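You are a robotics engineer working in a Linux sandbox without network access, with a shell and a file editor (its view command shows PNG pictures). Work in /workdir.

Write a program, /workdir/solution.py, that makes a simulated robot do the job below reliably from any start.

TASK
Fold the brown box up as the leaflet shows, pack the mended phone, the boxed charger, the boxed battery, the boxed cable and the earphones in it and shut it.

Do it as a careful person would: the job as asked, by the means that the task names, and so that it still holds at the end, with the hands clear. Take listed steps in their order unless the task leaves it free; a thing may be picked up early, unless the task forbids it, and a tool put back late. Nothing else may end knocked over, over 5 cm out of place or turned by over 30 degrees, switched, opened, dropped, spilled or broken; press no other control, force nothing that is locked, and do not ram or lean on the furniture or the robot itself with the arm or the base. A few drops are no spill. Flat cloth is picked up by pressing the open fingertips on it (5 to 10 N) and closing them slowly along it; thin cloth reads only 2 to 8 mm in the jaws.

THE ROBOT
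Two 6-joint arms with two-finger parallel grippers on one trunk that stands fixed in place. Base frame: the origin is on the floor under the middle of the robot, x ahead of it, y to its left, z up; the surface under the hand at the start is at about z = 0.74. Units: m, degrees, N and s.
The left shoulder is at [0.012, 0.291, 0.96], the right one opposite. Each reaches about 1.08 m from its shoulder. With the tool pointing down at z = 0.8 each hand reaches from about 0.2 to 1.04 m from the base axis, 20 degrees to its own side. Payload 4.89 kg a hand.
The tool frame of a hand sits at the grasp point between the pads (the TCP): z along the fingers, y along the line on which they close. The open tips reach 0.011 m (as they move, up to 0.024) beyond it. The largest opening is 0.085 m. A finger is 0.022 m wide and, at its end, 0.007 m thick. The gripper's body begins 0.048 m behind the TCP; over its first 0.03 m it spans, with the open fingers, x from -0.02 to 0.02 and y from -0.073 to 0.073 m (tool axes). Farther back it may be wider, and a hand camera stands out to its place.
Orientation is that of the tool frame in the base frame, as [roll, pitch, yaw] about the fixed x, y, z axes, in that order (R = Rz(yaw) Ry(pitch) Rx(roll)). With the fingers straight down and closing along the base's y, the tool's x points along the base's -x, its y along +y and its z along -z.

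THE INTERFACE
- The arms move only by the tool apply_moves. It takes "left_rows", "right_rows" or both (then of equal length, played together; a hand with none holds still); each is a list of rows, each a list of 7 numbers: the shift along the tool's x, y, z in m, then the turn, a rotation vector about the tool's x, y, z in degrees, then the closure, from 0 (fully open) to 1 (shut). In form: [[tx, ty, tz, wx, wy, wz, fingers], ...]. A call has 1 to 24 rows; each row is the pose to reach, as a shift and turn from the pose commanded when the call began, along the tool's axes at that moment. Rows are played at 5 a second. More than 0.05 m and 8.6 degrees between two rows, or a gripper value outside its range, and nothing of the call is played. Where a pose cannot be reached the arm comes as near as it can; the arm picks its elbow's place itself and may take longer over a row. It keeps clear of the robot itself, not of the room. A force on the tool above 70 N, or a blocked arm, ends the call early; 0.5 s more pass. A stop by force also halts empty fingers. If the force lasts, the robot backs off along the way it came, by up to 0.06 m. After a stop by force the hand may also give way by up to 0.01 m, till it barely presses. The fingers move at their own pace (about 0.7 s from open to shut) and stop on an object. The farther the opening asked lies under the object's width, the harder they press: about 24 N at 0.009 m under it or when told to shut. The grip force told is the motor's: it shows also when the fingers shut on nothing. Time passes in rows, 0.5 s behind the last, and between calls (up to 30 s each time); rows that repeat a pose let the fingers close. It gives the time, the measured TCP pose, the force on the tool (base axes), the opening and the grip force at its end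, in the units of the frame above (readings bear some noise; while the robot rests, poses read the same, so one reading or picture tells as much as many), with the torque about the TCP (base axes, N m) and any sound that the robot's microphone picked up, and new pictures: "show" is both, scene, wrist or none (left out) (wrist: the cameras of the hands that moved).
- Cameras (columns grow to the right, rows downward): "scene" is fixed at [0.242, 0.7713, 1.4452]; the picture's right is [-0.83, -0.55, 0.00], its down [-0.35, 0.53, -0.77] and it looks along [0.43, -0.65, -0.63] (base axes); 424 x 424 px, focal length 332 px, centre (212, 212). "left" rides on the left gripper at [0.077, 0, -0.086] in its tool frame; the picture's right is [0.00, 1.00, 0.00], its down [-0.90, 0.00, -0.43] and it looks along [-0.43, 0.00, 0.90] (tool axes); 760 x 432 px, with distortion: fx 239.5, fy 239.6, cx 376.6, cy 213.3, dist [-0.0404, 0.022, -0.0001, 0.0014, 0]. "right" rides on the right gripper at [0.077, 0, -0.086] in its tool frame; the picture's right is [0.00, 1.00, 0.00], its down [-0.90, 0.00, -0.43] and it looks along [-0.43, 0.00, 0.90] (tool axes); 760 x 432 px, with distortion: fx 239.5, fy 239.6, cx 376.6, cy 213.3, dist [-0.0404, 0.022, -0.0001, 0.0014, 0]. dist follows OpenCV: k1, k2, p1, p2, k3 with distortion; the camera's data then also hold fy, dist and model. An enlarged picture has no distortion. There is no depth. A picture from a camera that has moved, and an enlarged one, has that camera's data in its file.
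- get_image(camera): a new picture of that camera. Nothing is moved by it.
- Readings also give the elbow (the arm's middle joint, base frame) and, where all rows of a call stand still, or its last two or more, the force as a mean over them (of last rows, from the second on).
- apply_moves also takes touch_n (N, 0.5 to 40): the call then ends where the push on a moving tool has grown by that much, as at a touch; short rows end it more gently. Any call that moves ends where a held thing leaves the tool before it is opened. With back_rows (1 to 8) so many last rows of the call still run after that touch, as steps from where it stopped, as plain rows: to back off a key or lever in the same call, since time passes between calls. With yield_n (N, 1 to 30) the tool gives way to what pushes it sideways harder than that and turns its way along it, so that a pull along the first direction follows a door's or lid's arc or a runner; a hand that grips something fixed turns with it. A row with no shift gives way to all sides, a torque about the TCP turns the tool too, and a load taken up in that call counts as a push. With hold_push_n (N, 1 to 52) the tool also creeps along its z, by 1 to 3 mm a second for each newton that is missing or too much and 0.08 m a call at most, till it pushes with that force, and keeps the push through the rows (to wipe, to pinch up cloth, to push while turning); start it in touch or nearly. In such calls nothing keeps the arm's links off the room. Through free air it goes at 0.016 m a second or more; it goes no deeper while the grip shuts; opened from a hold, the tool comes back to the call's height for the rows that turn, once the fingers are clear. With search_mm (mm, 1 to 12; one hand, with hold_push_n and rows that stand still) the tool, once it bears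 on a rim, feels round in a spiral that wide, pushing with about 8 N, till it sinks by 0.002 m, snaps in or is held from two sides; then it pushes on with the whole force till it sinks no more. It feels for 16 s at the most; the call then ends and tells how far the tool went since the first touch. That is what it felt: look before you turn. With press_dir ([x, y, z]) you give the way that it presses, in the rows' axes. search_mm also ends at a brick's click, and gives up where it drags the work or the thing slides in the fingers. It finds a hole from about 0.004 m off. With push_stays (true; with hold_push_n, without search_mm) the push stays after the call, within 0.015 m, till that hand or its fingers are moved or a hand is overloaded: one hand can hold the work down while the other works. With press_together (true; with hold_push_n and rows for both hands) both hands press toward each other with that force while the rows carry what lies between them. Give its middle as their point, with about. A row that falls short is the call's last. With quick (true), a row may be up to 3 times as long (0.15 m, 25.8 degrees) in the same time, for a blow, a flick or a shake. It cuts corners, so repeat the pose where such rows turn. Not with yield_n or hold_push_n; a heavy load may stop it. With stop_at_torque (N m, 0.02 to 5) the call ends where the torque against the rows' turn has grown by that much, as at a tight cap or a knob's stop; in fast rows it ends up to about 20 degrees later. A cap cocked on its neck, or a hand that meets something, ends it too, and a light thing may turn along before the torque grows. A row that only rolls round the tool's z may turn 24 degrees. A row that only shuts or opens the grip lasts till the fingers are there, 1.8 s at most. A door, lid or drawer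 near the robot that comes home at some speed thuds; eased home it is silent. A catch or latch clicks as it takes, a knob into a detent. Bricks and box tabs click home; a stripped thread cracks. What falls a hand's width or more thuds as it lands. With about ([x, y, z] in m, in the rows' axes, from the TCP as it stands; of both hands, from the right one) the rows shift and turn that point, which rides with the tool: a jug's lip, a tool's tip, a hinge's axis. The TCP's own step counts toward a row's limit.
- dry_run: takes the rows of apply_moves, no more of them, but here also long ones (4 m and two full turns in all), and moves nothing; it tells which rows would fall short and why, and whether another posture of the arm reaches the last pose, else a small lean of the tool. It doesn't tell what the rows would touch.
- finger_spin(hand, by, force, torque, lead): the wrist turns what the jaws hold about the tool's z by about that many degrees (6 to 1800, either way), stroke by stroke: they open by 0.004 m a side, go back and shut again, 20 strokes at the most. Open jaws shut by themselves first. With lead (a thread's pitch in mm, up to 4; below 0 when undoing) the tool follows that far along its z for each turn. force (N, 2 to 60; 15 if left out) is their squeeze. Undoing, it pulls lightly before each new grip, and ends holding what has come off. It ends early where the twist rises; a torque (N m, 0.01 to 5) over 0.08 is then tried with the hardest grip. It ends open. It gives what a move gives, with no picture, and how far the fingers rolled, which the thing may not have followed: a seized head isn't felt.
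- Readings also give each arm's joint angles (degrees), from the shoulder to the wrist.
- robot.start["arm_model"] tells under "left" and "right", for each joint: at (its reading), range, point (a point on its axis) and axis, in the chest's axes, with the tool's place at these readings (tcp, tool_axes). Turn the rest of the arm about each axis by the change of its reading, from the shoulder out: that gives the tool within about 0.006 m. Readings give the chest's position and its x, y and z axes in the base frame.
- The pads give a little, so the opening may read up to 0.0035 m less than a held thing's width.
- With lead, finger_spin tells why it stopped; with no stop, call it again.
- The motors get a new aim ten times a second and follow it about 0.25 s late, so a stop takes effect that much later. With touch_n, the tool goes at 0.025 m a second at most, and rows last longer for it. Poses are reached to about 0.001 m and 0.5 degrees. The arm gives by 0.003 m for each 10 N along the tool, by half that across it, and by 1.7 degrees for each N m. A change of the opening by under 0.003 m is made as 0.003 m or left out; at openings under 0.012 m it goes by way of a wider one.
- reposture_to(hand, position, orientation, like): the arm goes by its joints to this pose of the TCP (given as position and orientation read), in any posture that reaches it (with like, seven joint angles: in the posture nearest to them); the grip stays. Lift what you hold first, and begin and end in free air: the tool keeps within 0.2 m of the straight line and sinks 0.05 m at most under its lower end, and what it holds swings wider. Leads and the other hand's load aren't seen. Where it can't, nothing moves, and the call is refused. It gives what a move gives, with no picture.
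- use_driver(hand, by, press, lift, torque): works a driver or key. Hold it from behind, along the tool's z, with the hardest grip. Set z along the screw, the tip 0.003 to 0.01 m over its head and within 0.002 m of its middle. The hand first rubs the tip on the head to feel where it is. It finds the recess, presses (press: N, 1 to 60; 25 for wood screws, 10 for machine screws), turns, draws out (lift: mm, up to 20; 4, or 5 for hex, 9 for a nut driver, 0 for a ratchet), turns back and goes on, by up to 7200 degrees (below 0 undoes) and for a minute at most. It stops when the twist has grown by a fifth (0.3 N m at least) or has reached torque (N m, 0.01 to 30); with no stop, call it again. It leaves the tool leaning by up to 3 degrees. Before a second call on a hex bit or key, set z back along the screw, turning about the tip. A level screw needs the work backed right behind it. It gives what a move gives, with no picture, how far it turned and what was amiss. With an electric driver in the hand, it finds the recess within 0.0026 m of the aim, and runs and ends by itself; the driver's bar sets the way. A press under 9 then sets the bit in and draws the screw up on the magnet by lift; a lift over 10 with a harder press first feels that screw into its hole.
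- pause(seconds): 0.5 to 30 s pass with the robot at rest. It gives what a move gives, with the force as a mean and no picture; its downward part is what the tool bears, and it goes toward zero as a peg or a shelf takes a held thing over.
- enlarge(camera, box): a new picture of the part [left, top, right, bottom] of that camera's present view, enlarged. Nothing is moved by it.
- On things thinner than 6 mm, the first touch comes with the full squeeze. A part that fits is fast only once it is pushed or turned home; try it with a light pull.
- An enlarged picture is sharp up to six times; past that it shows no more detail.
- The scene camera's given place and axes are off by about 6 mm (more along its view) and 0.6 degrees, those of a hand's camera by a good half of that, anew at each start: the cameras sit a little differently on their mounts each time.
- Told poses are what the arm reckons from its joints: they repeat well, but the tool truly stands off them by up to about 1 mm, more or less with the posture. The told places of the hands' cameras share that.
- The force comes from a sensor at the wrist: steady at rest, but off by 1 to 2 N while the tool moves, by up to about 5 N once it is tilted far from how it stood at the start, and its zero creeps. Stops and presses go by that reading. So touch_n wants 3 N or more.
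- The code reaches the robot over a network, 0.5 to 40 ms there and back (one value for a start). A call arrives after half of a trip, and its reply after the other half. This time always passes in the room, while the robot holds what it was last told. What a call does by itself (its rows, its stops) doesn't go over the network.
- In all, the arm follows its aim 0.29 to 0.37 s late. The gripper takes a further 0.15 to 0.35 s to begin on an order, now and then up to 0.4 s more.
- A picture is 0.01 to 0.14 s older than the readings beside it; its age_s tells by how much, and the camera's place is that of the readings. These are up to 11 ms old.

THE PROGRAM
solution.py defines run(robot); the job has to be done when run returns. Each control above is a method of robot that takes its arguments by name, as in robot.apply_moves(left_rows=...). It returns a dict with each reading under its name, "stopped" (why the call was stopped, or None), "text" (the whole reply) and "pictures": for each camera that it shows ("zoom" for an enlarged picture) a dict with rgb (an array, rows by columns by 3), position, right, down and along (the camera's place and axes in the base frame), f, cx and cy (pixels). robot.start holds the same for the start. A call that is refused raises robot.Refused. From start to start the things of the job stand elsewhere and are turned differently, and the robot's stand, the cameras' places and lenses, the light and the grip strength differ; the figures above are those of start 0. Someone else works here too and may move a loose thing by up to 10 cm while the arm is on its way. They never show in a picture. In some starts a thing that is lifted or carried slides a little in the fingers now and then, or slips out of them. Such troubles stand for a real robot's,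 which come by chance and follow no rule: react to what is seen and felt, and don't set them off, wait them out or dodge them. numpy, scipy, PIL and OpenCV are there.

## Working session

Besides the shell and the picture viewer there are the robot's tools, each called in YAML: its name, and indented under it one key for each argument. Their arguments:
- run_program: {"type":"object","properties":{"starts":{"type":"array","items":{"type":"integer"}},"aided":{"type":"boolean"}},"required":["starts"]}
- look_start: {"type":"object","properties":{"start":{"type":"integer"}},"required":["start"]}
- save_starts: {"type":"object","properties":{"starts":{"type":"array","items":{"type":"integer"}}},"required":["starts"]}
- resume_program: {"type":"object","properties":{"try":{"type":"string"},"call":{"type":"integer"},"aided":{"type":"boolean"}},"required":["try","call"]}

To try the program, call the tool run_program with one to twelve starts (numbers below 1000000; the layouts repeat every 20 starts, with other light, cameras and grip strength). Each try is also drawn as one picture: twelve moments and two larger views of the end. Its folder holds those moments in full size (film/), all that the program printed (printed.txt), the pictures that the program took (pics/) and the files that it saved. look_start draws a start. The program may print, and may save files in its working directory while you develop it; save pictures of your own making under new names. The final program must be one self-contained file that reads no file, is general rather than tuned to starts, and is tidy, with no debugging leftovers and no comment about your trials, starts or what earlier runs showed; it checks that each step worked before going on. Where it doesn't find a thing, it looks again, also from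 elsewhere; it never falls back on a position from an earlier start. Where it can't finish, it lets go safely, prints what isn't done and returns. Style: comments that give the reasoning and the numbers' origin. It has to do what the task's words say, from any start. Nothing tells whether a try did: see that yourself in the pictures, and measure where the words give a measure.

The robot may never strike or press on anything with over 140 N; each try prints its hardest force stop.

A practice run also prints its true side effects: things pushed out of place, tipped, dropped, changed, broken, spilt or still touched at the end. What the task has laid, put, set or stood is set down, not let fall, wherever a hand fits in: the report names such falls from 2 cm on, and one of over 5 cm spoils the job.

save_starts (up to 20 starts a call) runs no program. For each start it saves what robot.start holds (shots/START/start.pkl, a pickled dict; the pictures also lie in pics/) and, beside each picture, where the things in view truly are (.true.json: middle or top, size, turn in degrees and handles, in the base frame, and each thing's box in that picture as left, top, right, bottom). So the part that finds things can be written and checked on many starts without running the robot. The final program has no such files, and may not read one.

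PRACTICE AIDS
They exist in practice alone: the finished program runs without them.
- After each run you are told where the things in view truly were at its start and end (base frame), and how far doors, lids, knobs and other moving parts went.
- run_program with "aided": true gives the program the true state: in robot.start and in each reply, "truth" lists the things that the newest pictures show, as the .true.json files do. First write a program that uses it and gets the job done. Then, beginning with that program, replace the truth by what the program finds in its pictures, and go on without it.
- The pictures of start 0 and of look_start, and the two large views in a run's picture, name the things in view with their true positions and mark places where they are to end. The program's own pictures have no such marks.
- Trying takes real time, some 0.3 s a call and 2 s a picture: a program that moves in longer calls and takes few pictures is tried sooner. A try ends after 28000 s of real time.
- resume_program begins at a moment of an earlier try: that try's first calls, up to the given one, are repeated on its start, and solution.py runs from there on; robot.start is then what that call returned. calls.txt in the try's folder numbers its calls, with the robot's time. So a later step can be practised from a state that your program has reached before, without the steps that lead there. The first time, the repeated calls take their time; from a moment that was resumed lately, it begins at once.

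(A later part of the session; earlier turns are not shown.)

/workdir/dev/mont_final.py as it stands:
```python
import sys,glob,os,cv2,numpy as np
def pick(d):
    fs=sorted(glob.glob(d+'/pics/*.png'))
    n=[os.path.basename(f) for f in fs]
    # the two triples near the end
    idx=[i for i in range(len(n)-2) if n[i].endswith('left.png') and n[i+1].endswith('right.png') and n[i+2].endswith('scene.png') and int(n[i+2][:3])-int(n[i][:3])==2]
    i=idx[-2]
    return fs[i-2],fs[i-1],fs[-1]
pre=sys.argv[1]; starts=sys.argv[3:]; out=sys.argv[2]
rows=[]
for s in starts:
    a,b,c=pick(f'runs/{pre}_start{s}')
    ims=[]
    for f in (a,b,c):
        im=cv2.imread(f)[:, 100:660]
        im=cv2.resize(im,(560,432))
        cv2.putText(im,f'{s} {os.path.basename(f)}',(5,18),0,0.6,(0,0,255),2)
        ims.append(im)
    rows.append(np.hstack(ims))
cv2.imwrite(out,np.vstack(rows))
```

View /workdir/pics/final_b.png

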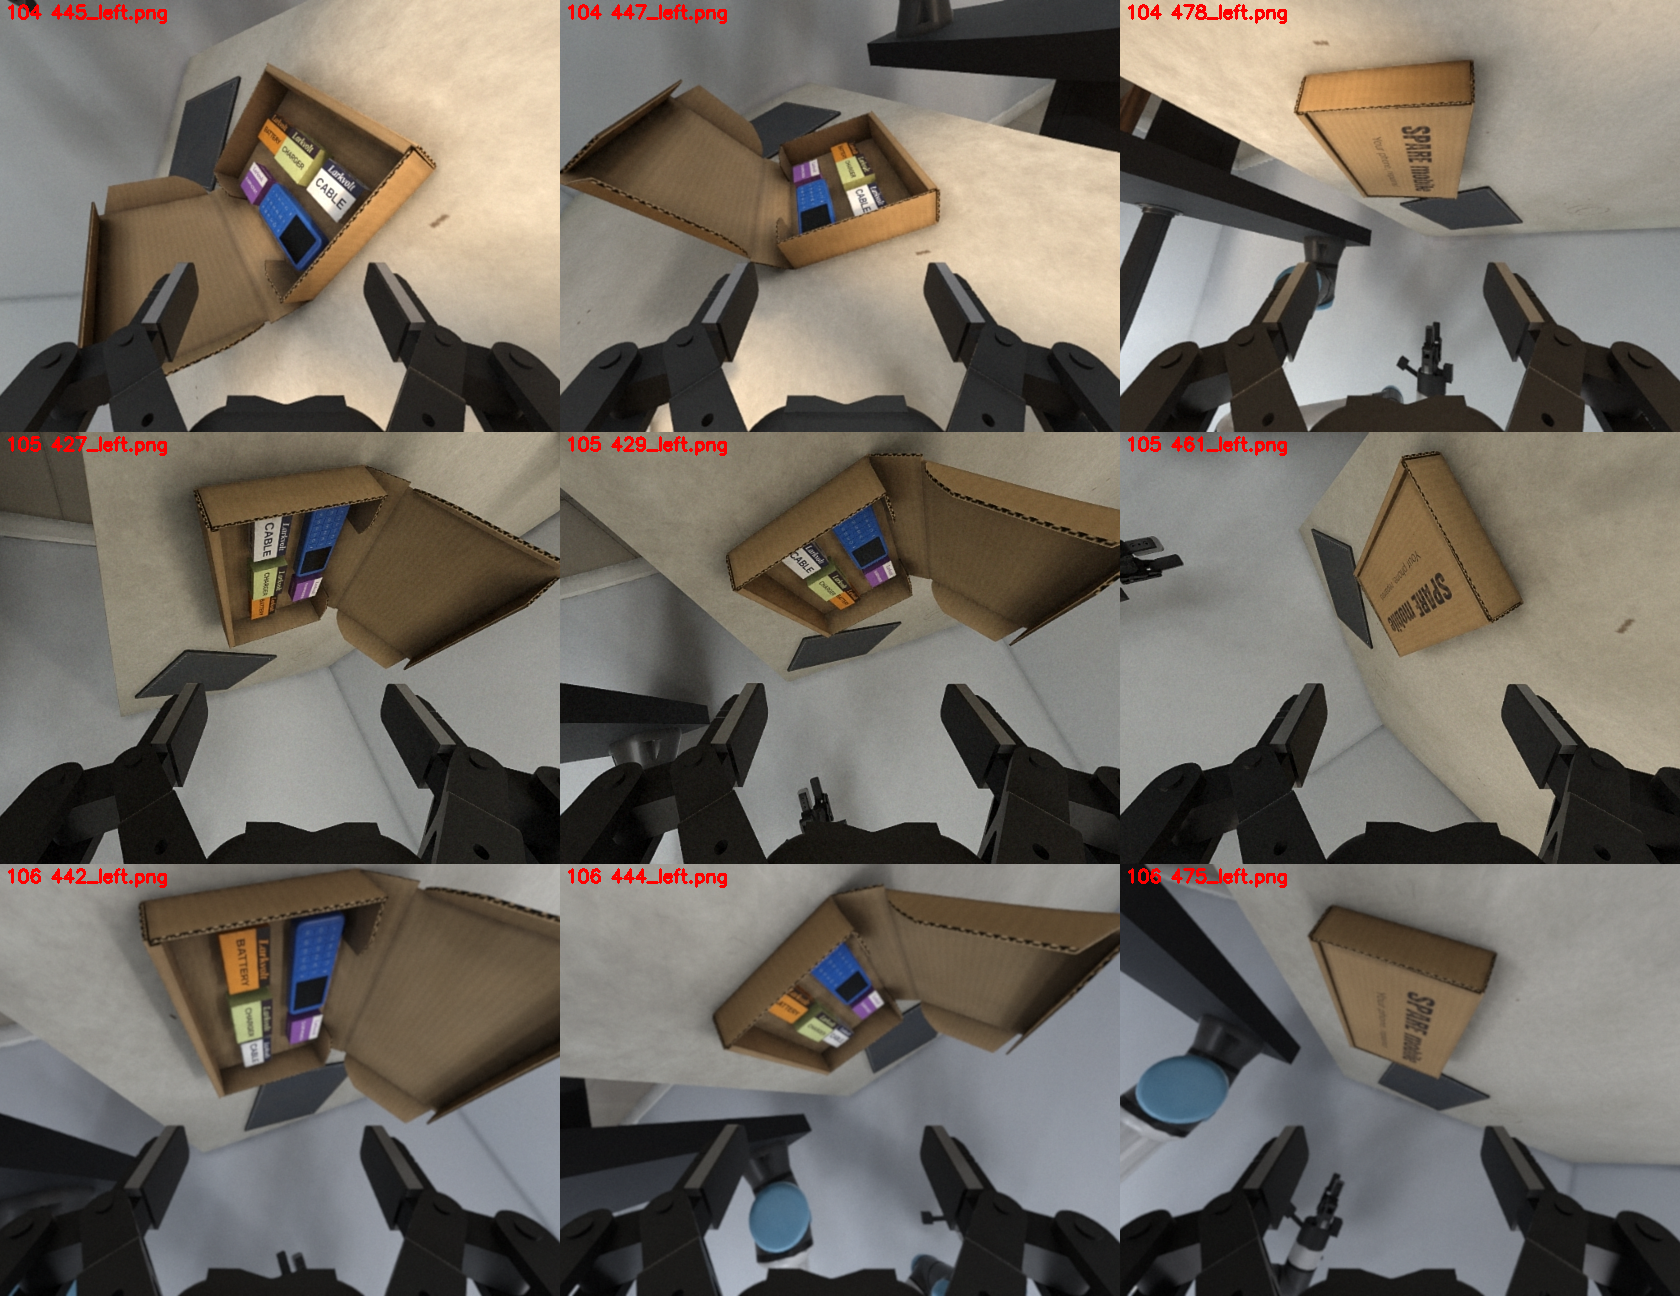

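View /workdir/pics/final_c.png

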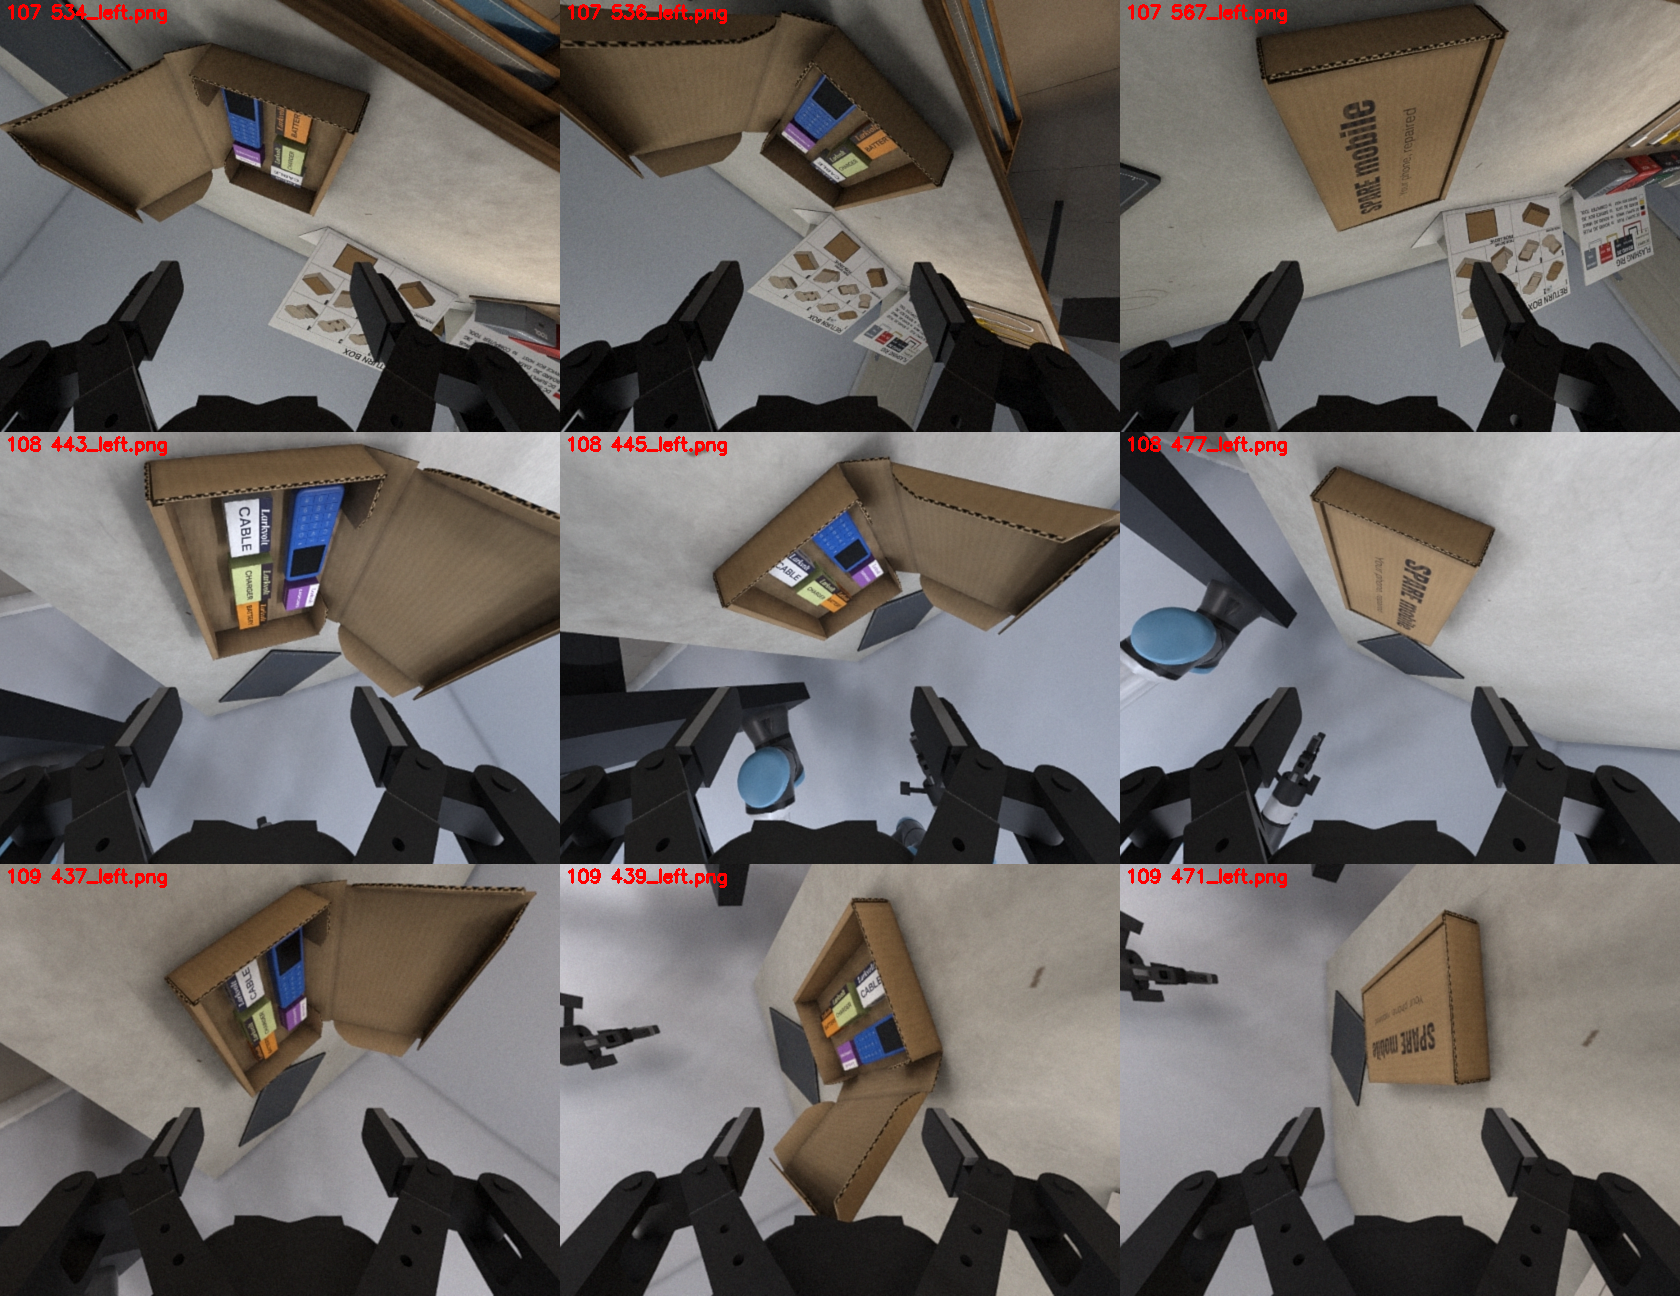

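run_program:
  starts: [110,111,112,113,114,115,116,117,118,119]

```text
start 110: the program ran to its end; ended at 1112 s after 449 calls; force stops 0; side effects: none; picture: runs/103_start110/film.png
truly, at the start (base frame, m): brown box middle [0.606, -0.025, 0.741], turned -3.0 degrees; mended phone middle [0.741, -0.54, 0.754], turned 42.0 degrees; brown box inside top [0.606, -0.023, 0.743], turned -3.0 degrees; boxed charger middle [0.664, -0.486, 0.758], turned 35.0 degrees; boxed battery middle [0.746, -0.419, 0.754], turned 44.0 degrees; boxed cable middle [0.607, -0.416, 0.755], turned 41.0 degrees; earphones middle [0.689, -0.35, 0.755], turned 33.0 degrees; brown box left side middle [0.472, -0.019, 0.741], turned to 0.0 degrees (shut 90.0, open 0.0); brown box front wall middle [0.602, -0.129, 0.741], turned to -0.0 degrees (shut 90.0, open 0.0); brown box back wall middle [0.611, 0.08, 0.741], turned to -0.0 degrees (shut 90.0, open 0.0); brown box left back ear middle [0.477, 0.085, 0.741], turned to 0.0 degrees (shut 90.0, open 0.0); brown box wall top middle [0.601, -0.155, 0.741], turned to -0.0 degrees (shut 90.0, open 0.0); brown box left front ear middle [0.468, -0.125, 0.741], turned to -0.0 degrees (shut 90.0, open 0.0); brown box inner wall middle [0.599, -0.18, 0.741], turned to -0.0 degrees (shut 90.0, open 0.0); small black mat middle [0.704, -0.447, 0.743], turned 39.0 degrees; brown box right side middle [0.74, -0.031, 0.741], turned to 0.0 degrees (shut 90.0, open 0.0)
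truly, at the end (base frame, m): brown box middle [0.548, -0.006, 0.741], turned -47.0 degrees; brown box inside top [0.549, -0.004, 0.743], turned -47.0 degrees; white plug middle [0.577, 0.569, 0.751], turned -90.0 degrees; white lead middle [0.483, 0.615, 0.749]; small black mat middle [0.704, -0.447, 0.743], turned 39.0 degrees; mini computer middle [0.692, 0.597, 0.774], turned -90.0 degrees; white plug middle [0.577, 0.661, 0.751], turned -90.0 degrees; brown box left lid wing middle [0.477, 0.075, 0.767], turned to 87.7 degrees (shut 90.0, open 0.0); brown box left side middle [0.473, 0.076, 0.764], turned to 90.4 degrees (shut 90.0, open 0.0); brown box wall top middle [0.49, -0.059, 0.786], turned to 93.8 degrees (shut 90.0, open 0.0)
truly, parts that move: brown box left side turns from 90 (shut) to 0 (open) degrees: 0 at the start, 0 to 159.5 on the way, 90.4 at the end; brown box front wall turns from 90 (shut) to 0 (open) degrees: -0 at the start, -0 to 90.7 on the way, 89.4 at the end; brown box back wall turns from 90 (shut) to 0 (open) degrees: -0 at the start, -0.1 to 90.5 on the way, 90.5 at the end; brown box left back ear turns from 90 (shut) to 0 (open) degrees: 0 at the start, -74.1 to 149.1 on the way, 90 at the end; brown box wall top turns from 90 (shut) to 0 (open) degrees: -0 at the start, -0 to 98.5 on the way, 93.8 at the end; brown box left front ear turns from 90 (shut) to 0 (open) degrees: -0 at the start, -74.1 to 143.9 on the way, 89.6 at the end; brown box inner wall turns from 90 (shut) to 0 (open) degrees: -0 at the start, -0.3 to 110.1 on the way, 85.3 at the end; brown box right side turns from 90 (shut) to 0 (open) degrees: 0 at the start, 0 to 158.6 on the way, 90.1 at the end
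The box is folded, packed and shut.

start 111: the program ran to its end; ended at 1139 s after 457 calls; force stops 0; side effects: none; picture: runs/103_start111/film.png
truly, at the start (base frame, m): brown box middle [0.656, -0.038, 0.741], turned -106.0 degrees; mended phone middle [0.697, -0.319, 0.754], turned -171.0 degrees; brown box inside top [0.658, -0.039, 0.743], turned -106.0 degrees; boxed charger middle [0.731, -0.406, 0.758], turned -178.0 degrees; boxed battery middle [0.626, -0.416, 0.754], turned -169.0 degrees; boxed cable middle [0.74, -0.496, 0.755], turned -172.0 degrees; earphones middle [0.635, -0.506, 0.755], turned 180.0 degrees; brown box left side middle [0.693, 0.091, 0.741], turned to 0.0 degrees (shut 90.0, open 0.0); brown box left front ear middle [0.591, 0.12, 0.741], turned to -0.0 degrees (shut 90.0, open 0.0); brown box front wall middle [0.556, -0.009, 0.741], turned to -0.0 degrees (shut 90.0, open 0.0); brown box wall top middle [0.531, -0.002, 0.741], turned to -0.0 degrees (shut 90.0, open 0.0); brown box inner wall middle [0.507, 0.005, 0.741], turned to 0.0 degrees (shut 90.0, open 0.0); brown box left back ear middle [0.793, 0.062, 0.741], turned to 0.0 degrees (shut 90.0, open 0.0); brown box back wall middle [0.757, -0.067, 0.741], turned to -0.0 degrees (shut 90.0, open 0.0); brown box right side middle [0.619, -0.167, 0.741], turned to 0.0 degrees (shut 90.0, open 0.0); brown box right front ear middle [0.517, -0.138, 0.741], turned to -0.0 degrees (shut 90.0, open 0.0)
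truly, at the end (base frame, m): brown box middle [0.609, -0.02, 0.741], turned -110.0 degrees; brown box inside top [0.61, -0.021, 0.743], turned -110.0 degrees; small black mat middle [0.677, -0.416, 0.743], turned -174.0 degrees; white plug middle [0.627, 0.569, 0.751], turned -90.0 degrees; brown box right side middle [0.571, -0.125, 0.764], turned to 89.6 degrees (shut 90.0, open 0.0); brown box right lid wing middle [0.575, -0.122, 0.768], turned to 87.6 degrees (shut 90.0, open 0.0); brown box left side middle [0.646, 0.085, 0.764], turned to 89.3 degrees (shut 90.0, open 0.0); brown box left lid wing middle [0.647, 0.081, 0.768], turned to 87.5 degrees (shut 90.0, open 0.0); brown box wall top middle [0.535, 0.006, 0.786], turned to 91.0 degrees (shut 90.0, open 0.0); brown box front wall middle [0.532, 0.007, 0.764], turned to 89.4 degrees (shut 90.0, open 0.0); brown box inner wall middle [0.538, 0.005, 0.764], turned to 88.1 degrees (shut 90.0, open 0.0)
truly, parts that move: brown box left side turns from 90 (shut) to 0 (open) degrees: 0 at the start, 0 to 159.6 on the way, 89.3 at the end; brown box left front ear turns from 90 (shut) to 0 (open) degrees: -0 at the start, -74.5 to 144 on the way, 89.6 at the end; brown box front wall turns from 90 (shut) to 0 (open) degrees: -0 at the start, -0 to 91.4 on the way, 89.4 at the end; brown box wall top turns from 90 (shut) to 0 (open) degrees: -0 at the start, -0 to 110.1 on the way, 91 at the end; brown box inner wall turns from 90 (shut) to 0 (open) degrees: 0 at the start, -2.7 to 106.3 on the way, 88.1 at the end; brown box left back ear turns from 90 (shut) to 0 (open) degrees: 0 at the start, -74.5 to 141.5 on the way, 90 at the end; brown box back wall turns from 90 (shut) to 0 (open) degrees: -0 at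 the start, -0.1 to 90.5 on the way, 90.5 at the end; brown box right side turns from 90 (shut) to 0 (open) degrees: 0 at the start, 0 to 159.9 on the way, 89.6 at the end
inner wall: the wall top was not under the finger
folding it: the left hand was stopped: the arm fell short of its pose
The box is folded, packed and shut.

start 112: the program ran to its end; ended at 1155 s after 477 calls; force stops 0; side effects: none; picture: runs/103_start112/film.png
truly, at the start (base frame, m): brown box middle [0.599, -0.017, 0.741], turned -88.0 degrees; mended phone middle [0.53, -0.305, 0.754], turned -103.0 degrees; brown box inside top [0.601, -0.017, 0.743], turned -88.0 degrees; boxed charger middle [0.623, -0.305, 0.758], turned -110.0 degrees; boxed battery middle [0.595, -0.406, 0.754], turned -101.0 degrees; boxed cable middle [0.71, -0.329, 0.755], turned -104.0 degrees; earphones middle [0.682, -0.43, 0.755], turned -112.0 degrees; brown box front wall middle [0.495, -0.022, 0.741], turned to -0.0 degrees (shut 90.0, open 0.0); brown box wall top middle [0.469, -0.023, 0.741], turned to -0.0 degrees (shut 90.0, open 0.0); brown box inner wall middle [0.444, -0.024, 0.741], turned to -0.0 degrees (shut 90.0, open 0.0); brown box right side middle [0.605, -0.151, 0.741], turned to 0.0 degrees (shut 90.0, open 0.0); brown box back wall middle [0.703, -0.013, 0.741], turned to -0.0 degrees (shut 90.0, open 0.0); brown box left side middle [0.593, 0.117, 0.741], turned to 0.0 degrees (shut 90.0, open 0.0); brown box right front ear middle [0.498, -0.156, 0.741], turned to 0.0 degrees (shut 90.0, open 0.0); brown box left front ear middle [0.487, 0.112, 0.741], turned to 0.0 degrees (shut 90.0, open 0.0); brown box right back ear middle [0.708, -0.147, 0.741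], turned to 0.0 degrees (shut 90.0, open 0.0)
truly, at the end (base frame, m): brown box middle [0.568, -0.063, 0.741], turned -88.0 degrees; small black mat middle [0.613, -0.359, 0.743], turned -106.0 degrees; brown box right lid wing middle [0.574, -0.17, 0.768], turned to 87.6 degrees (shut 90.0, open 0.0); brown box right side middle [0.572, -0.174, 0.764], turned to 89.8 degrees (shut 90.0, open 0.0); brown box wall top middle [0.49, -0.066, 0.786], turned to 92.2 degrees (shut 90.0, open 0.0); brown box front wall middle [0.486, -0.066, 0.764], turned to 89.4 degrees (shut 90.0, open 0.0); brown box lid flap middle [0.5, -0.065, 0.766], turned to 101.5 degrees (shut 90.0, open 0.0); brown box inner wall middle [0.494, -0.066, 0.764], turned to 86.9 degrees (shut 90.0, open 0.0); brown box lid middle [0.573, -0.063, 0.785], turned to 90.5 degrees (shut 90.0, open 0.0); brown box left side middle [0.564, 0.049, 0.764], turned to 89.9 degrees (shut 90.0, open 0.0); brown box left lid wing middle [0.566, 0.045, 0.768], turned to 87.6 degrees (shut 90.0, open 0.0); white plug middle [0.627, 0.619, 0.751], turned -90.0 degrees; white lead middle [0.533, 0.665, 0.749]; brown box back wall middle [0.649, -0.06, 0.764], turned to 90.5 degrees (shut 90.0, open 0.0)
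truly, parts that move: brown box front wall turns from 90 (shut) to 0 (open) degrees: -0 at the start, -0 to 90.7 on the way, 89.4 at the end; brown box wall top turns from 90 (shut) to 0 (open) degrees: -0 at the start, -0 to 98.5 on the way, 92.2 at the end; brown box inner wall turns from 90 (shut) to 0 (open) degrees: -0 at the start, -0 to 110 on the way, 86.9 at the end; brown box right side turns from 90 (shut) to 0 (open) degrees: 0 at the start, 0 to 159.6 on the way, 89.8 at the end; brown box back wall turns from 90 (shut) to 0 (open) degrees: -0 at the start, -0.1 to 90.5 on the way, 90.5 at the end; brown box left side turns from 90 (shut) to 0 (open) degrees: 0 at the start, 0 to 159.8 on the way, 89.9 at the end; brown box right front ear turns from 90 (shut) to 0 (open) degrees: 0 at the start, -74.6 to 142.6 on the way, 89.6 at the end; brown box left front ear turns from 90 (shut) to 0 (open) degrees: 0 at the start, -75.1 to 142.9 on the way, 89.6 at the end
right side: the edge of the right side was not where it was seen
boxed charger: the fingers did not close on it as they should
The box is folded, packed and shut.

start 113: the program ran to its end; ended at 1072 s after 461 calls; force stops 0; side effects: none; picture: runs/103_start113/film.png
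truly, at the start (base frame, m): brown box middle [0.641, -0.051, 0.741], turned -61.0 degrees; mended phone middle [0.86, -0.431, 0.754], turned 87.0 degrees; brown box inside top [0.643, -0.05, 0.743], turned -61.0 degrees; boxed charger middle [0.768, -0.446, 0.758], turned 80.0 degrees; boxed battery middle [0.78, -0.341, 0.754], turned 89.0 degrees; boxed cable middle [0.679, -0.436, 0.755], turned 86.0 degrees; earphones middle [0.691, -0.331, 0.755], turned 78.0 degrees; brown box left side middle [0.575, 0.066, 0.741], turned to 0.0 degrees (shut 90.0, open 0.0); brown box left front ear middle [0.482, 0.014, 0.741], turned to -0.0 degrees (shut 90.0, open 0.0); brown box front wall middle [0.55, -0.102, 0.741], turned to -0.0 degrees (shut 90.0, open 0.0); brown box wall top middle [0.528, -0.115, 0.741], turned to -0.0 degrees (shut 90.0, open 0.0); brown box left back ear middle [0.666, 0.117, 0.741], turned to 0.0 degrees (shut 90.0, open 0.0); brown box inner wall middle [0.506, -0.127, 0.741], turned to 0.0 degrees (shut 90.0, open 0.0); brown box back wall middle [0.732, 0.001, 0.741], turned to -0.0 degrees (shut 90.0, open 0.0); brown box right side middle [0.707, -0.168, 0.741], turned to 0.0 degrees (shut 90.0, open 0.0); brown box right front ear middle [0.614, -0.22, 0.741], turned to -0.0 degrees (shut 90.0, open 0.0)
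truly, at the end (base frame, m): brown box middle [0.626, -0.05, 0.741], turned -60.0 degrees; brown box wall top middle [0.558, -0.09, 0.786], turned to 93.6 degrees (shut 90.0, open 0.0); brown box front wall middle [0.556, -0.091, 0.764], turned to 89.4 degrees (shut 90.0, open 0.0); brown box inner wall middle [0.562, -0.088, 0.764], turned to 85.5 degrees (shut 90.0, open 0.0); brown box right lid wing middle [0.682, -0.142, 0.767], turned to 87.6 degrees (shut 90.0, open 0.0); brown box right side middle [0.682, -0.147, 0.764], turned to 89.6 degrees (shut 90.0, open 0.0); brown box left side middle [0.57, 0.046, 0.764], turned to 90.0 degrees (shut 90.0, open 0.0); brown box left lid wing middle [0.574, 0.044, 0.767], turned to 87.6 degrees (shut 90.0, open 0.0); brown box lid middle [0.63, -0.048, 0.785], turned to 90.9 degrees (shut 90.0, open 0.0); small black mat middle [0.769, -0.39, 0.743], turned 84.0 degrees
truly, parts that move: brown box left side turns from 90 (shut) to 0 (open) degrees: 0 at the start, 0 to 159.7 on the way, 90 at the end; brown box left front ear turns from 90 (shut) to 0 (open) degrees: -0 at the start, -75 to 144.9 on the way, 89.6 at the end; brown box front wall turns from 90 (shut) to 0 (open) degrees: -0 at the start, -0 to 90.7 on the way, 89.4 at the end; brown box wall top turns from 90 (shut) to 0 (open) degrees: -0 at the start, -0 to 98.4 on the way, 93.6 at the end; brown box left back ear turns from 90 (shut) to 0 (open) degrees: 0 at the start, -75 to 145 on the way, 90 at the end; brown box inner wall turns from 90 (shut) to 0 (open) degrees: 0 at the start, -0.2 to 112.7 on the way, 85.5 at the end; brown box back wall turns from 90 (shut) to 0 (open) degrees: -0 at the start, -0.1 to 90.5 on the way, 90.5 at the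 end; brown box right side turns from 90 (shut) to 0 (open) degrees: 0 at the start, 0 to 159.4 on the way, 89.6 at the end
mended phone: the right hand was stopped: stopped in row 9 (right hand): the held thing left the tool; the commanded pose is now the measured one
boxed charger: the fingers came down on something
The box is folded, packed and shut.

start 114: the program ran to its end; ended at 1023 s after 420 calls; force stops 0; side effects: none; picture: runs/103_start114/film.png
truly, at the start (base frame, m): brown box middle [0.47, -0.106, 0.741], turned -72.0 degrees; mended phone middle [0.542, -0.35, 0.754], turned -129.0 degrees; brown box inside top [0.472, -0.105, 0.743], turned -72.0 degrees; boxed charger middle [0.625, -0.392, 0.758], turned -136.0 degrees; boxed battery middle [0.555, -0.469, 0.754], turned -127.0 degrees; boxed cable middle [0.692, -0.452, 0.755], turned -130.0 degrees; earphones middle [0.622, -0.53, 0.755], turned -138.0 degrees; brown box back wall middle [0.57, -0.074, 0.741], turned to -0.0 degrees (shut 90.0, open 0.0); brown box front wall middle [0.371, -0.137, 0.741], turned to -0.0 degrees (shut 90.0, open 0.0); brown box left side middle [0.429, 0.022, 0.741], turned to 0.0 degrees (shut 90.0, open 0.0); brown box wall top middle [0.346, -0.145, 0.741], turned to -0.0 degrees (shut 90.0, open 0.0); brown box right side middle [0.511, -0.233, 0.741], turned to 0.0 degrees (shut 90.0, open 0.0); brown box inner wall middle [0.322, -0.153, 0.741], turned to -0.0 degrees (shut 90.0, open 0.0); brown box left back ear middle [0.528, 0.054, 0.741], turned to 0.0 degrees (shut 90.0, open 0.0); brown box left front ear middle [0.328, -0.011, 0.741], turned to -0.0 degrees (shut 90.0, open 0.0); brown box right back ear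 middle [0.61, -0.202, 0.741], turned to 0.0 degrees (shut 90.0, open 0.0)
truly, at the end (base frame, m): brown box middle [0.537, -0.111, 0.741], turned -74.0 degrees; brown box inside top [0.538, -0.11, 0.743], turned -74.0 degrees; small black mat middle [0.592, -0.436, 0.743], turned -132.0 degrees; brown box right side middle [0.567, -0.218, 0.764], turned to 89.9 degrees (shut 90.0, open 0.0); brown box right lid wing middle [0.568, -0.214, 0.767], turned to 87.6 degrees (shut 90.0, open 0.0); brown box wall top middle [0.461, -0.132, 0.787], turned to 89.4 degrees (shut 90.0, open 0.0); brown box front wall middle [0.458, -0.133, 0.764], turned to 89.3 degrees (shut 90.0, open 0.0); brown box inner wall middle [0.465, -0.131, 0.765], turned to 89.7 degrees (shut 90.0, open 0.0); brown box lid flap middle [0.471, -0.129, 0.765], turned to 100.8 degrees (shut 90.0, open 0.0); brown box left side middle [0.506, -0.003, 0.764], turned to 89.5 degrees (shut 90.0, open 0.0); brown box left lid wing middle [0.509, -0.007, 0.767], turned to 87.6 degrees (shut 90.0, open 0.0); brown box lid middle [0.541, -0.11, 0.785], turned to 90.9 degrees (shut 90.0, open 0.0); white plug middle [0.527, 0.569, 0.751], turned -90.0 degrees; white lead middle [0.433, 0.615, 0.749]
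truly, parts that move: brown box back wall turns from 90 (shut) to 0 (open) degrees: -0 at the start, -0.1 to 90.5 on the way, 90.5 at the end; brown box front wall turns from 90 (shut) to 0 (open) degrees: -0 at the start, -0 to 90.6 on the way, 89.3 at the end; brown box left side turns from 90 (shut) to 0 (open) degrees: 0 at the start, 0 to 160 on the way, 89.5 at the end; brown box wall top turns from 90 (shut) to 0 (open) degrees: -0 at the start, -0 to 98.5 on the way, 89.4 at the end; brown box right side turns from 90 (shut) to 0 (open) degrees: 0 at the start, 0 to 160.3 on the way, 89.9 at the end; brown box inner wall turns from 90 (shut) to 0 (open) degrees: -0 at the start, -0 to 109.6 on the way, 89.7 at the end; brown box left back ear turns from 90 (shut) to 0 (open) degrees: 0 at the start, -75.7 to 141.9 on the way, 90 at the end; brown box left front ear turns from 90 (shut) to 0 (open) degrees: -0 at the start, -75.7 to 142.9 on the way, 89.6 at the end
The box is folded, packed and shut.

start 115: the program ran to its end; ended at 1068 s after 443 calls; force stops 0; side effects: none; picture: runs/103_start115/film.png
truly, at the start (base frame, m): brown box middle [0.561, 0.025, 0.741], turned -102.0 degrees; mended phone middle [0.653, -0.287, 0.754], turned -129.0 degrees; brown box inside top [0.563, 0.024, 0.743], turned -102.0 degrees; boxed charger middle [0.736, -0.33, 0.758], turned -136.0 degrees; boxed battery middle [0.665, -0.407, 0.754], turned -127.0 degrees; boxed cable middle [0.803, -0.39, 0.755], turned -130.0 degrees; earphones middle [0.732, -0.468, 0.755], turned -138.0 degrees; brown box front wall middle [0.459, 0.046, 0.741], turned to -0.0 degrees (shut 90.0, open 0.0); brown box back wall middle [0.663, 0.004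, 0.741], turned to -0.0 degrees (shut 90.0, open 0.0); brown box left side middle [0.588, 0.156, 0.741], turned to 0.0 degrees (shut 90.0, open 0.0); brown box wall top middle [0.434, 0.051, 0.741], turned to -0.0 degrees (shut 90.0, open 0.0); brown box right side middle [0.534, -0.107, 0.741], turned to 0.0 degrees (shut 90.0, open 0.0); small black mat middle [0.703, -0.374, 0.743], turned -132.0 degrees; brown box inner wall middle [0.409, 0.056, 0.741], turned to -0.0 degrees (shut 90.0, open 0.0); brown box left front ear middle [0.483, 0.177, 0.741], turned to -0.0 degrees (shut 90.0, open 0.0); brown box left back ear middle [0.69, 0.135, 0.741], turned to 0.0 degrees (shut 90.0, open 0.0)
truly, at the end (base frame, m): brown box middle [0.547, 0.012, 0.741], turned -104.0 degrees; brown box inside top [0.549, 0.012, 0.743], turned -104.0 degrees; white plug middle [0.577, 0.569, 0.751], turned -90.0 degrees; white lead middle [0.483, 0.615, 0.749]; small black mat middle [0.703, -0.374, 0.743], turned -132.0 degrees; white plug middle [0.577, 0.661, 0.751], turned -90.0 degrees; mini computer middle [0.692, 0.597, 0.774], turned -90.0 degrees; brown box left side middle [0.574, 0.12, 0.764], turned to 90.0 degrees (shut 90.0, open 0.0); brown box left lid wing middle [0.575, 0.116, 0.767], turned to 87.6 degrees (shut 90.0, open 0.0); yellow plug middle [0.579, 0.709, 0.752], turned -90.0 degrees; brown box right side middle [0.52, -0.096, 0.764], turned to 89.7 degrees (shut 90.0, open 0.0); brown box right lid wing middle [0.523, -0.093, 0.767], turned to 87.6 degrees (shut 90.0, open 0.0); yellow lead middle [0.483, 0.755, 0.749]
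truly, parts that move: brown box front wall turns from 90 (shut) to 0 (open) degrees: -0 at the start, -0 to 90.7 on the way, 89.4 at the end; brown box back wall turns from 90 (shut) to 0 (open) degrees: -0 at the start, -0.1 to 90.5 on the way, 90.5 at the end; brown box left side turns from 90 (shut) to 0 (open) degrees: 0 at the start, 0 to 159.7 on the way, 90 at the end; brown box wall top turns from 90 (shut) to 0 (open) degrees: -0 at the start, -0 to 98.2 on the way, 93.6 at the end; brown box right side turns from 90 (shut) to 0 (open) degrees: 0 at the start, 0 to 159.9 on the way, 89.7 at the end; brown box inner wall turns from 90 (shut) to 0 (open) degrees: -0 at the start, -0 to 114.9 on the way, 85.4 at the end; brown box left front ear turns from 90 (shut) to 0 (open) degrees: -0 at the start, -74.8 to 149.4 on the way, 89.6 at the end; brown box left back ear turns from 90 (shut) to 0 (open) degrees: 0 at the start, -74.8 to 145.1 on the way, 90 at the end
The box is folded, packed and shut.

start 116: the program ran to its end; ended at 1072 s after 427 calls; force stops 0; side effects: none; picture: runs/103_start116/film.png
truly, at the start (base frame, m): brown box middle [0.69, 0.054, 0.741], turned -96.0 degrees; mended phone middle [0.748, -0.405, 0.754], turned 4.0 degrees; brown box inside top [0.692, 0.054, 0.743], turned -96.0 degrees; boxed charger middle [0.722, -0.315, 0.758], turned -3.0 degrees; boxed battery middle [0.827, -0.314, 0.754], turned 6.0 degrees; boxed cable middle [0.721, -0.225, 0.755], turned 3.0 degrees; earphones middle [0.826, -0.224, 0.755], turned -5.0 degrees; brown box front wall middle [0.587, 0.065, 0.741], turned to -0.0 degrees (shut 90.0, open 0.0); brown box wall top middle [0.561, 0.068, 0.741], turned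 to -0.0 degrees (shut 90.0, open 0.0); brown box inner wall middle [0.536, 0.07, 0.741], turned to 0.0 degrees (shut 90.0, open 0.0); brown box right side middle [0.676, -0.08, 0.741], turned to 0.0 degrees (shut 90.0, open 0.0); brown box left side middle [0.705, 0.187, 0.741], turned to 0.0 degrees (shut 90.0, open 0.0); brown box right front ear middle [0.57, -0.068, 0.741], turned to -0.0 degrees (shut 90.0, open 0.0); brown box left front ear middle [0.599, 0.198, 0.741], turned to -0.0 degrees (shut 90.0, open 0.0); brown box back wall middle [0.794, 0.043, 0.741], turned to -0.0 degrees (shut 90.0, open 0.0); brown box right back ear middle [0.779, -0.091, 0.741], turned to 0.0 degrees (shut 90.0, open 0.0)
truly, at the end (base frame, m): brown box middle [0.641, 0.02, 0.741], turned -68.0 degrees; brown box wall top middle [0.568, -0.009, 0.786], turned to 93.7 degrees (shut 90.0, open 0.0); white lead middle [0.583, 0.665, 0.749]; brown box front wall middle [0.565, -0.01, 0.764], turned to 89.4 degrees (shut 90.0, open 0.0); brown box inner wall middle [0.572, -0.008, 0.764], turned to 85.4 degrees (shut 90.0, open 0.0); white plug middle [0.677, 0.619, 0.751], turned -90.0 degrees; brown box right lid wing middle [0.683, -0.079, 0.768], turned to 87.6 degrees (shut 90.0, open 0.0); brown box right side middle [0.683, -0.083, 0.764], turned to 90.0 degrees (shut 90.0, open 0.0); brown box left side middle [0.6, 0.124, 0.764], turned to 89.6 degrees (shut 90.0, open 0.0); brown box left lid wing middle [0.603, 0.121, 0.768], turned to 87.6 degrees (shut 90.0, open 0.0); brown box lid middle [0.645, 0.022, 0.785], turned to 90.6 degrees (shut 90.0, open 0.0)
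truly, parts that move: brown box front wall turns from 90 (shut) to 0 (open) degrees: -0 at the start, -0 to 90.6 on the way, 89.4 at the end; brown box wall top turns from 90 (shut) to 0 (open) degrees: -0 at the start, -0 to 98.5 on the way, 93.7 at the end; brown box inner wall turns from 90 (shut) to 0 (open) degrees: 0 at the start, 0 to 110.6 on the way, 85.4 at the end; brown box right side turns from 90 (shut) to 0 (open) degrees: 0 at the start, 0 to 159.4 on the way, 90 at the end; brown box left side turns from 90 (shut) to 0 (open) degrees: 0 at the start, 0 to 159 on the way, 89.6 at the end; brown box right front ear turns from 90 (shut) to 0 (open) degrees: -0 at the start, -73.8 to 144.5 on the way, 89.6 at the end; brown box left front ear turns from 90 (shut) to 0 (open) degrees: -0 at the start, -72.6 to 140.9 on the way, 89.6 at the end; brown box back wall turns from 90 (shut) to 0 (open) degrees: -0 at the start, -0.1 to 90.5 on the way, 90.5 at the end
The box is folded, packed and shut.

start 117: the program ran to its end; ended at 1037 s after 436 calls; force stops 0; side effects: none; picture: runs/103_start117/film.png
truly, at the start (base frame, m): brown box middle [0.551, 0.032, 0.741], turned -104.0 degrees; mended phone middle [0.744, -0.255, 0.754], turned 163.0 degrees; brown box inside top [0.553, 0.032, 0.743], turned -104.0 degrees; boxed charger middle [0.736, -0.348, 0.758], turned 156.0 degrees; boxed battery middle [0.638, -0.312, 0.754], turned 165.0 degrees; boxed cable middle [0.705, -0.433, 0.755], turned 162.0 degrees; earphones middle [0.606, -0.396, 0.755], turned 154.0 degrees; brown box left side middle [0.585, 0.162, 0.741], turned to 0.0 degrees (shut 90.0, open 0.0); brown box back wall middle [0.652, 0.006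, 0.741], turned to -0.0 degrees (shut 90.0, open 0.0); brown box left back ear middle [0.685, 0.136, 0.741], turned to 0.0 degrees (shut 90.0, open 0.0); small black mat middle [0.683, -0.334, 0.743], turned 160.0 degrees; brown box front wall middle [0.45, 0.058, 0.741], turned to -0.0 degrees (shut 90.0, open 0.0); brown box left front ear middle [0.481, 0.189, 0.741], turned to -0.0 degrees (shut 90.0, open 0.0); brown box wall top middle [0.425, 0.065, 0.741], turned to -0.0 degrees (shut 90.0, open 0.0); brown box lid middle [0.748, -0.019, 0.741], turned to 0.0 degrees (shut 90.0, open 0.0); brown box left lid wing middle [0.782, 0.101, 0.741], turned to 0.0 degrees (shut 90.0, open 0.0)
truly, at the end (base frame, m): brown box middle [0.58, -0.038, 0.741], turned -65.0 degrees; brown box inside top [0.581, -0.037, 0.743], turned -65.0 degrees; small black mat middle [0.683, -0.334, 0.743], turned 160.0 degrees; brown box wall top middle [0.509, -0.071, 0.786], turned to 93.7 degrees (shut 90.0, open 0.0); brown box right side middle [0.627, -0.139, 0.764], turned to 89.8 degrees (shut 90.0, open 0.0); brown box front wall middle [0.506, -0.073, 0.764], turned to 89.4 degrees (shut 90.0, open 0.0); brown box inner wall middle [0.512, -0.07, 0.764], turned to 85.4 degrees (shut 90.0, open 0.0); brown box left side middle [0.532, 0.063, 0.764], turned to 89.6 degrees (shut 90.0, open 0.0); brown box left lid wing middle [0.536, 0.06, 0.767], turned to 87.6 degrees (shut 90.0, open 0.0); white plug middle [0.577, 0.619, 0.751], turned -90.0 degrees; brown box lid middle [0.584, -0.036, 0.784], turned to 91.4 degrees (shut 90.0, open 0.0)
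truly, parts that move: brown box left side turns from 90 (shut) to 0 (open) degrees: 0 at the start, 0 to 160 on the way, 89.6 at the end; brown box back wall turns from 90 (shut) to 0 (open) degrees: -0 at the start, -0.1 to 90.5 on the way, 90.5 at the end; brown box left back ear turns from 90 (shut) to 0 (open) degrees: 0 at the start, -75.7 to 141.6 on the way, 90 at the end; brown box front wall turns from 90 (shut) to 0 (open) degrees: -0 at the start, -0 to 90.6 on the way, 89.4 at the end; brown box left front ear turns from 90 (shut) to 0 (open) degrees: -0 at the start, -75.8 to 141.9 on the way, 89.6 at the end; brown box wall top turns from 90 (shut) to 0 (open) degrees: -0 at the start, -0 to 98.4 on the way, 93.7 at the end; brown box lid turns from 90 (shut) to 0 (open) degrees: 0 at the start, 0 to 91.4 on the way, 91.4 at the end; brown box left lid wing turns from 90 (shut) to 0 (open) degrees: 0 at the start, 0 to 99.8 on the way, 87.6 at the end
The box is folded, packed and shut.

start 118: the program ran to its end; ended at 1152 s after 475 calls; force stops 0; side effects: none; picture: runs/103_start118/film.png
truly, at the start (base frame, m): brown box middle [0.635, -0.011, 0.741], turned -79.0 degrees; mended phone middle [0.791, -0.365, 0.754], turned 104.0 degrees; brown box inside top [0.636, -0.011, 0.743], turned -79.0 degrees; boxed charger middle [0.707, -0.406, 0.758], turned 97.0 degrees; boxed battery middle [0.687, -0.303, 0.754], turned 106.0 degrees; boxed cable middle [0.618, -0.423, 0.755], turned 103.0 degrees; earphones middle [0.599, -0.32, 0.755], turned 95.0 degrees; brown box front wall middle [0.532, -0.031, 0.741], turned to -0.0 degrees (shut 90.0, open 0.0); brown box wall top middle [0.507, -0.036, 0.741],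 turned to -0.0 degrees (shut 90.0, open 0.0); brown box inner wall middle [0.482, -0.04, 0.741], turned to -0.0 degrees (shut 90.0, open 0.0); brown box left front ear middle [0.504, 0.1, 0.741], turned to -0.0 degrees (shut 90.0, open 0.0); brown box right front ear middle [0.555, -0.163, 0.741], turned to -0.0 degrees (shut 90.0, open 0.0); brown box left side middle [0.609, 0.121, 0.741], turned to 0.0 degrees (shut 90.0, open 0.0); brown box right side middle [0.66, -0.143, 0.741], turned to 0.0 degrees (shut 90.0, open 0.0); brown box back wall middle [0.737, 0.009, 0.741], turned to -0.0 degrees (shut 90.0, open 0.0); small black mat middle [0.692, -0.353, 0.743], turned 101.0 degrees
truly, at the end (base frame, m): brown box middle [0.642, 0.008, 0.741], turned -102.0 degrees; small black mat middle [0.692, -0.353, 0.743], turned 101.0 degrees; brown box right side middle [0.618, -0.101, 0.764], turned to 89.2 degrees (shut 90.0, open 0.0); brown box right lid wing middle [0.621, -0.098, 0.767], turned to 87.5 degrees (shut 90.0, open 0.0); brown box left side middle [0.666, 0.117, 0.764], turned to 89.5 degrees (shut 90.0, open 0.0); brown box left lid wing middle [0.667, 0.113, 0.767], turned to 87.5 degrees (shut 90.0, open 0.0); brown box wall top middle [0.565, 0.025, 0.787], turned to 87.8 degrees (shut 90.0, open 0.0); brown box front wall middle [0.562, 0.025, 0.764], turned to 89.3 degrees (shut 90.0, open 0.0); brown box inner wall middle [0.569, 0.024, 0.765], turned to 91.2 degrees (shut 90.0, open 0.0); brown box lid flap middle [0.576, 0.022, 0.765], turned to 102.2 degrees (shut 90.0, open 0.0)
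truly, parts that move: brown box front wall turns from 90 (shut) to 0 (open) degrees: -0 at the start, -0 to 90.6 on the way, 89.3 at the end; brown box wall top turns from 90 (shut) to 0 (open) degrees: -0 at the start, -0 to 98.4 on the way, 87.8 at the end; brown box inner wall turns from 90 (shut) to 0 (open) degrees: -0 at the start, -0 to 105.4 on the way, 91.2 at the end; brown box left front ear turns from 90 (shut) to 0 (open) degrees: -0 at the start, -75 to 144.2 on the way, 89.6 at the end; brown box right front ear turns from 90 (shut) to 0 (open) degrees: -0 at the start, -74.4 to 145.5 on the way, 89.6 at the end; brown box left side turns from 90 (shut) to 0 (open) degrees: 0 at the start, 0 to 159.8 on the way, 89.5 at the end; brown box right side turns from 90 (shut) to 0 (open) degrees: 0 at the start, 0 to 159.6 on the way, 89.2 at the end; brown box back wall turns from 90 (shut) to 0 (open) degrees: -0 at the start, -0.1 to 90.5 on the way, 90.5 at the end
boxed battery: the right hand was stopped: stopped in row 5 (right hand): the held thing left the tool; the commanded pose is now the measured one
The box is folded, packed and shut.

start 119: the program ran to its end; ended at 1009 s after 430 calls; force stops 0; side effects: none; picture: runs/103_start119/film.png
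truly, at the start (base frame, m): brown box middle [0.591, 0.065, 0.741], turned -125.0 degrees; mended phone middle [0.58, -0.243, 0.754], turned 178.0 degrees; brown box inside top [0.593, 0.064, 0.743], turned -125.0 degrees; boxed charger middle [0.596, -0.335, 0.758], turned 171.0 degrees; boxed battery middle [0.492, -0.325, 0.754], turned 180.0 degrees; boxed cable middle [0.588, -0.424, 0.755], turned 177.0 degrees; earphones middle [0.484, -0.415, 0.755], turned 169.0 degrees; brown box front wall middle [0.506, 0.124, 0.741], turned to -0.0 degrees (shut 90.0, open 0.0); brown box wall top middle [0.484, 0.139, 0.741], turned to -0.0 degrees (shut 90.0, open 0.0); brown box inner wall middle [0.464, 0.154, 0.741], turned to 0.0 degrees (shut 90.0, open 0.0); brown box right side middle [0.515, -0.045, 0.741], turned to 0.0 degrees (shut 90.0, open 0.0); brown box left side middle [0.668, 0.175, 0.741], turned to 0.0 degrees (shut 90.0, open 0.0); brown box right front ear middle [0.427, 0.016, 0.741], turned to -0.0 degrees (shut 90.0, open 0.0); brown box left front ear middle [0.58, 0.236, 0.741], turned to -0.0 degrees (shut 90.0, open 0.0); brown box back wall middle [0.677, 0.006, 0.741], turned to -0.0 degrees (shut 90.0, open 0.0); brown box right back ear middle [0.6, -0.104, 0.741], turned to 0.0 degrees (shut 90.0, open 0.0)
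truly, at the end (base frame, m): brown box middle [0.553, 0.059, 0.741], turned -114.0 degrees; small black mat middle [0.541, -0.335, 0.743], turned 175.0 degrees; white plug middle [0.527, 0.619, 0.751], turned -90.0 degrees; white lead middle [0.434, 0.665, 0.749]; mini computer middle [0.642, 0.647, 0.774], turned -90.0 degrees; brown box right side middle [0.508, -0.043, 0.764], turned to 90.0 degrees (shut 90.0, open 0.0); brown box right lid wing middle [0.511, -0.041, 0.767], turned to 87.6 degrees (shut 90.0, open 0.0); service box middle [0.642, 0.76, 0.774], turned -90.0 degrees
truly, parts that move: brown box front wall turns from 90 (shut) to 0 (open) degrees: -0 at the start, -0 to 90.7 on the way, 89.4 at the end; brown box wall top turns from 90 (shut) to 0 (open) degrees: -0 at the start, -0 to 98.4 on the way, 93.7 at the end; brown box inner wall turns from 90 (shut) to 0 (open) degrees: 0 at the start, 0 to 114.2 on the way, 85.4 at the end; brown box right side turns from 90 (shut) to 0 (open) degrees: 0 at the start, 0 to 159.5 on the way, 90 at the end; brown box left side turns from 90 (shut) to 0 (open) degrees: 0 at the start, 0 to 159.5 on the way, 90 at the end; brown box right front ear turns from 90 (shut) to 0 (open) degrees: -0 at the start, -74.3 to 145.3 on the way, 89.6 at the end; brown box left front ear turns from 90 (shut) to 0 (open) degrees: -0 at the start, -74.3 to 148 on the way, 89.6 at the end; brown box back wall turns from 90 (shut) to 0 (open) degrees: -0 at the start, -0.1 to 90.6 on the way, 90.5 at the end
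The box is folded, packed and shut.
```

```bash
cd /workdir; cat src/[a-z]_*.py | cmp - solution.py && echo same; for s in 110 111 112 113 114 115 116 117 118 119; do echo "== $s"; cat runs/103_start$s/printed.txt; done; python3 dev/mont_final.py 103 pics/final_d.png 110 111 112 113; python3 dev/mont_final.py 103 pics/final_e.png 114 115 116; python3 dev/mont_final.py 103 pics/final_f.png 117 118 119
```

```text
same
== 110
The box is folded, packed and shut.
== 111
inner wall: the wall top was not under the finger
folding it: the left hand was stopped: the arm fell short of its pose
The box is folded, packed and shut.
== 112
right side: the edge of the right side was not where it was seen
boxed charger: the fingers did not close on it as they should
The box is folded, packed and shut.
== 113
mended phone: the right hand was stopped: stopped in row 9 (right hand): the held thing left the tool; the commanded pose is now the measured one
boxed charger: the fingers came down on something
The box is folded, packed and shut.
== 114
The box is folded, packed and shut.
== 115
The box is folded, packed and shut.
== 116
The box is folded, packed and shut.
== 117
The box is folded, packed and shut.
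== 118
boxed battery: the right hand was stopped: stopped in row 5 (right hand): the held thing left the tool; the commanded pose is now the measured one
The box is folded, packed and shut.
== 119
The box is folded, packed and shut.
```

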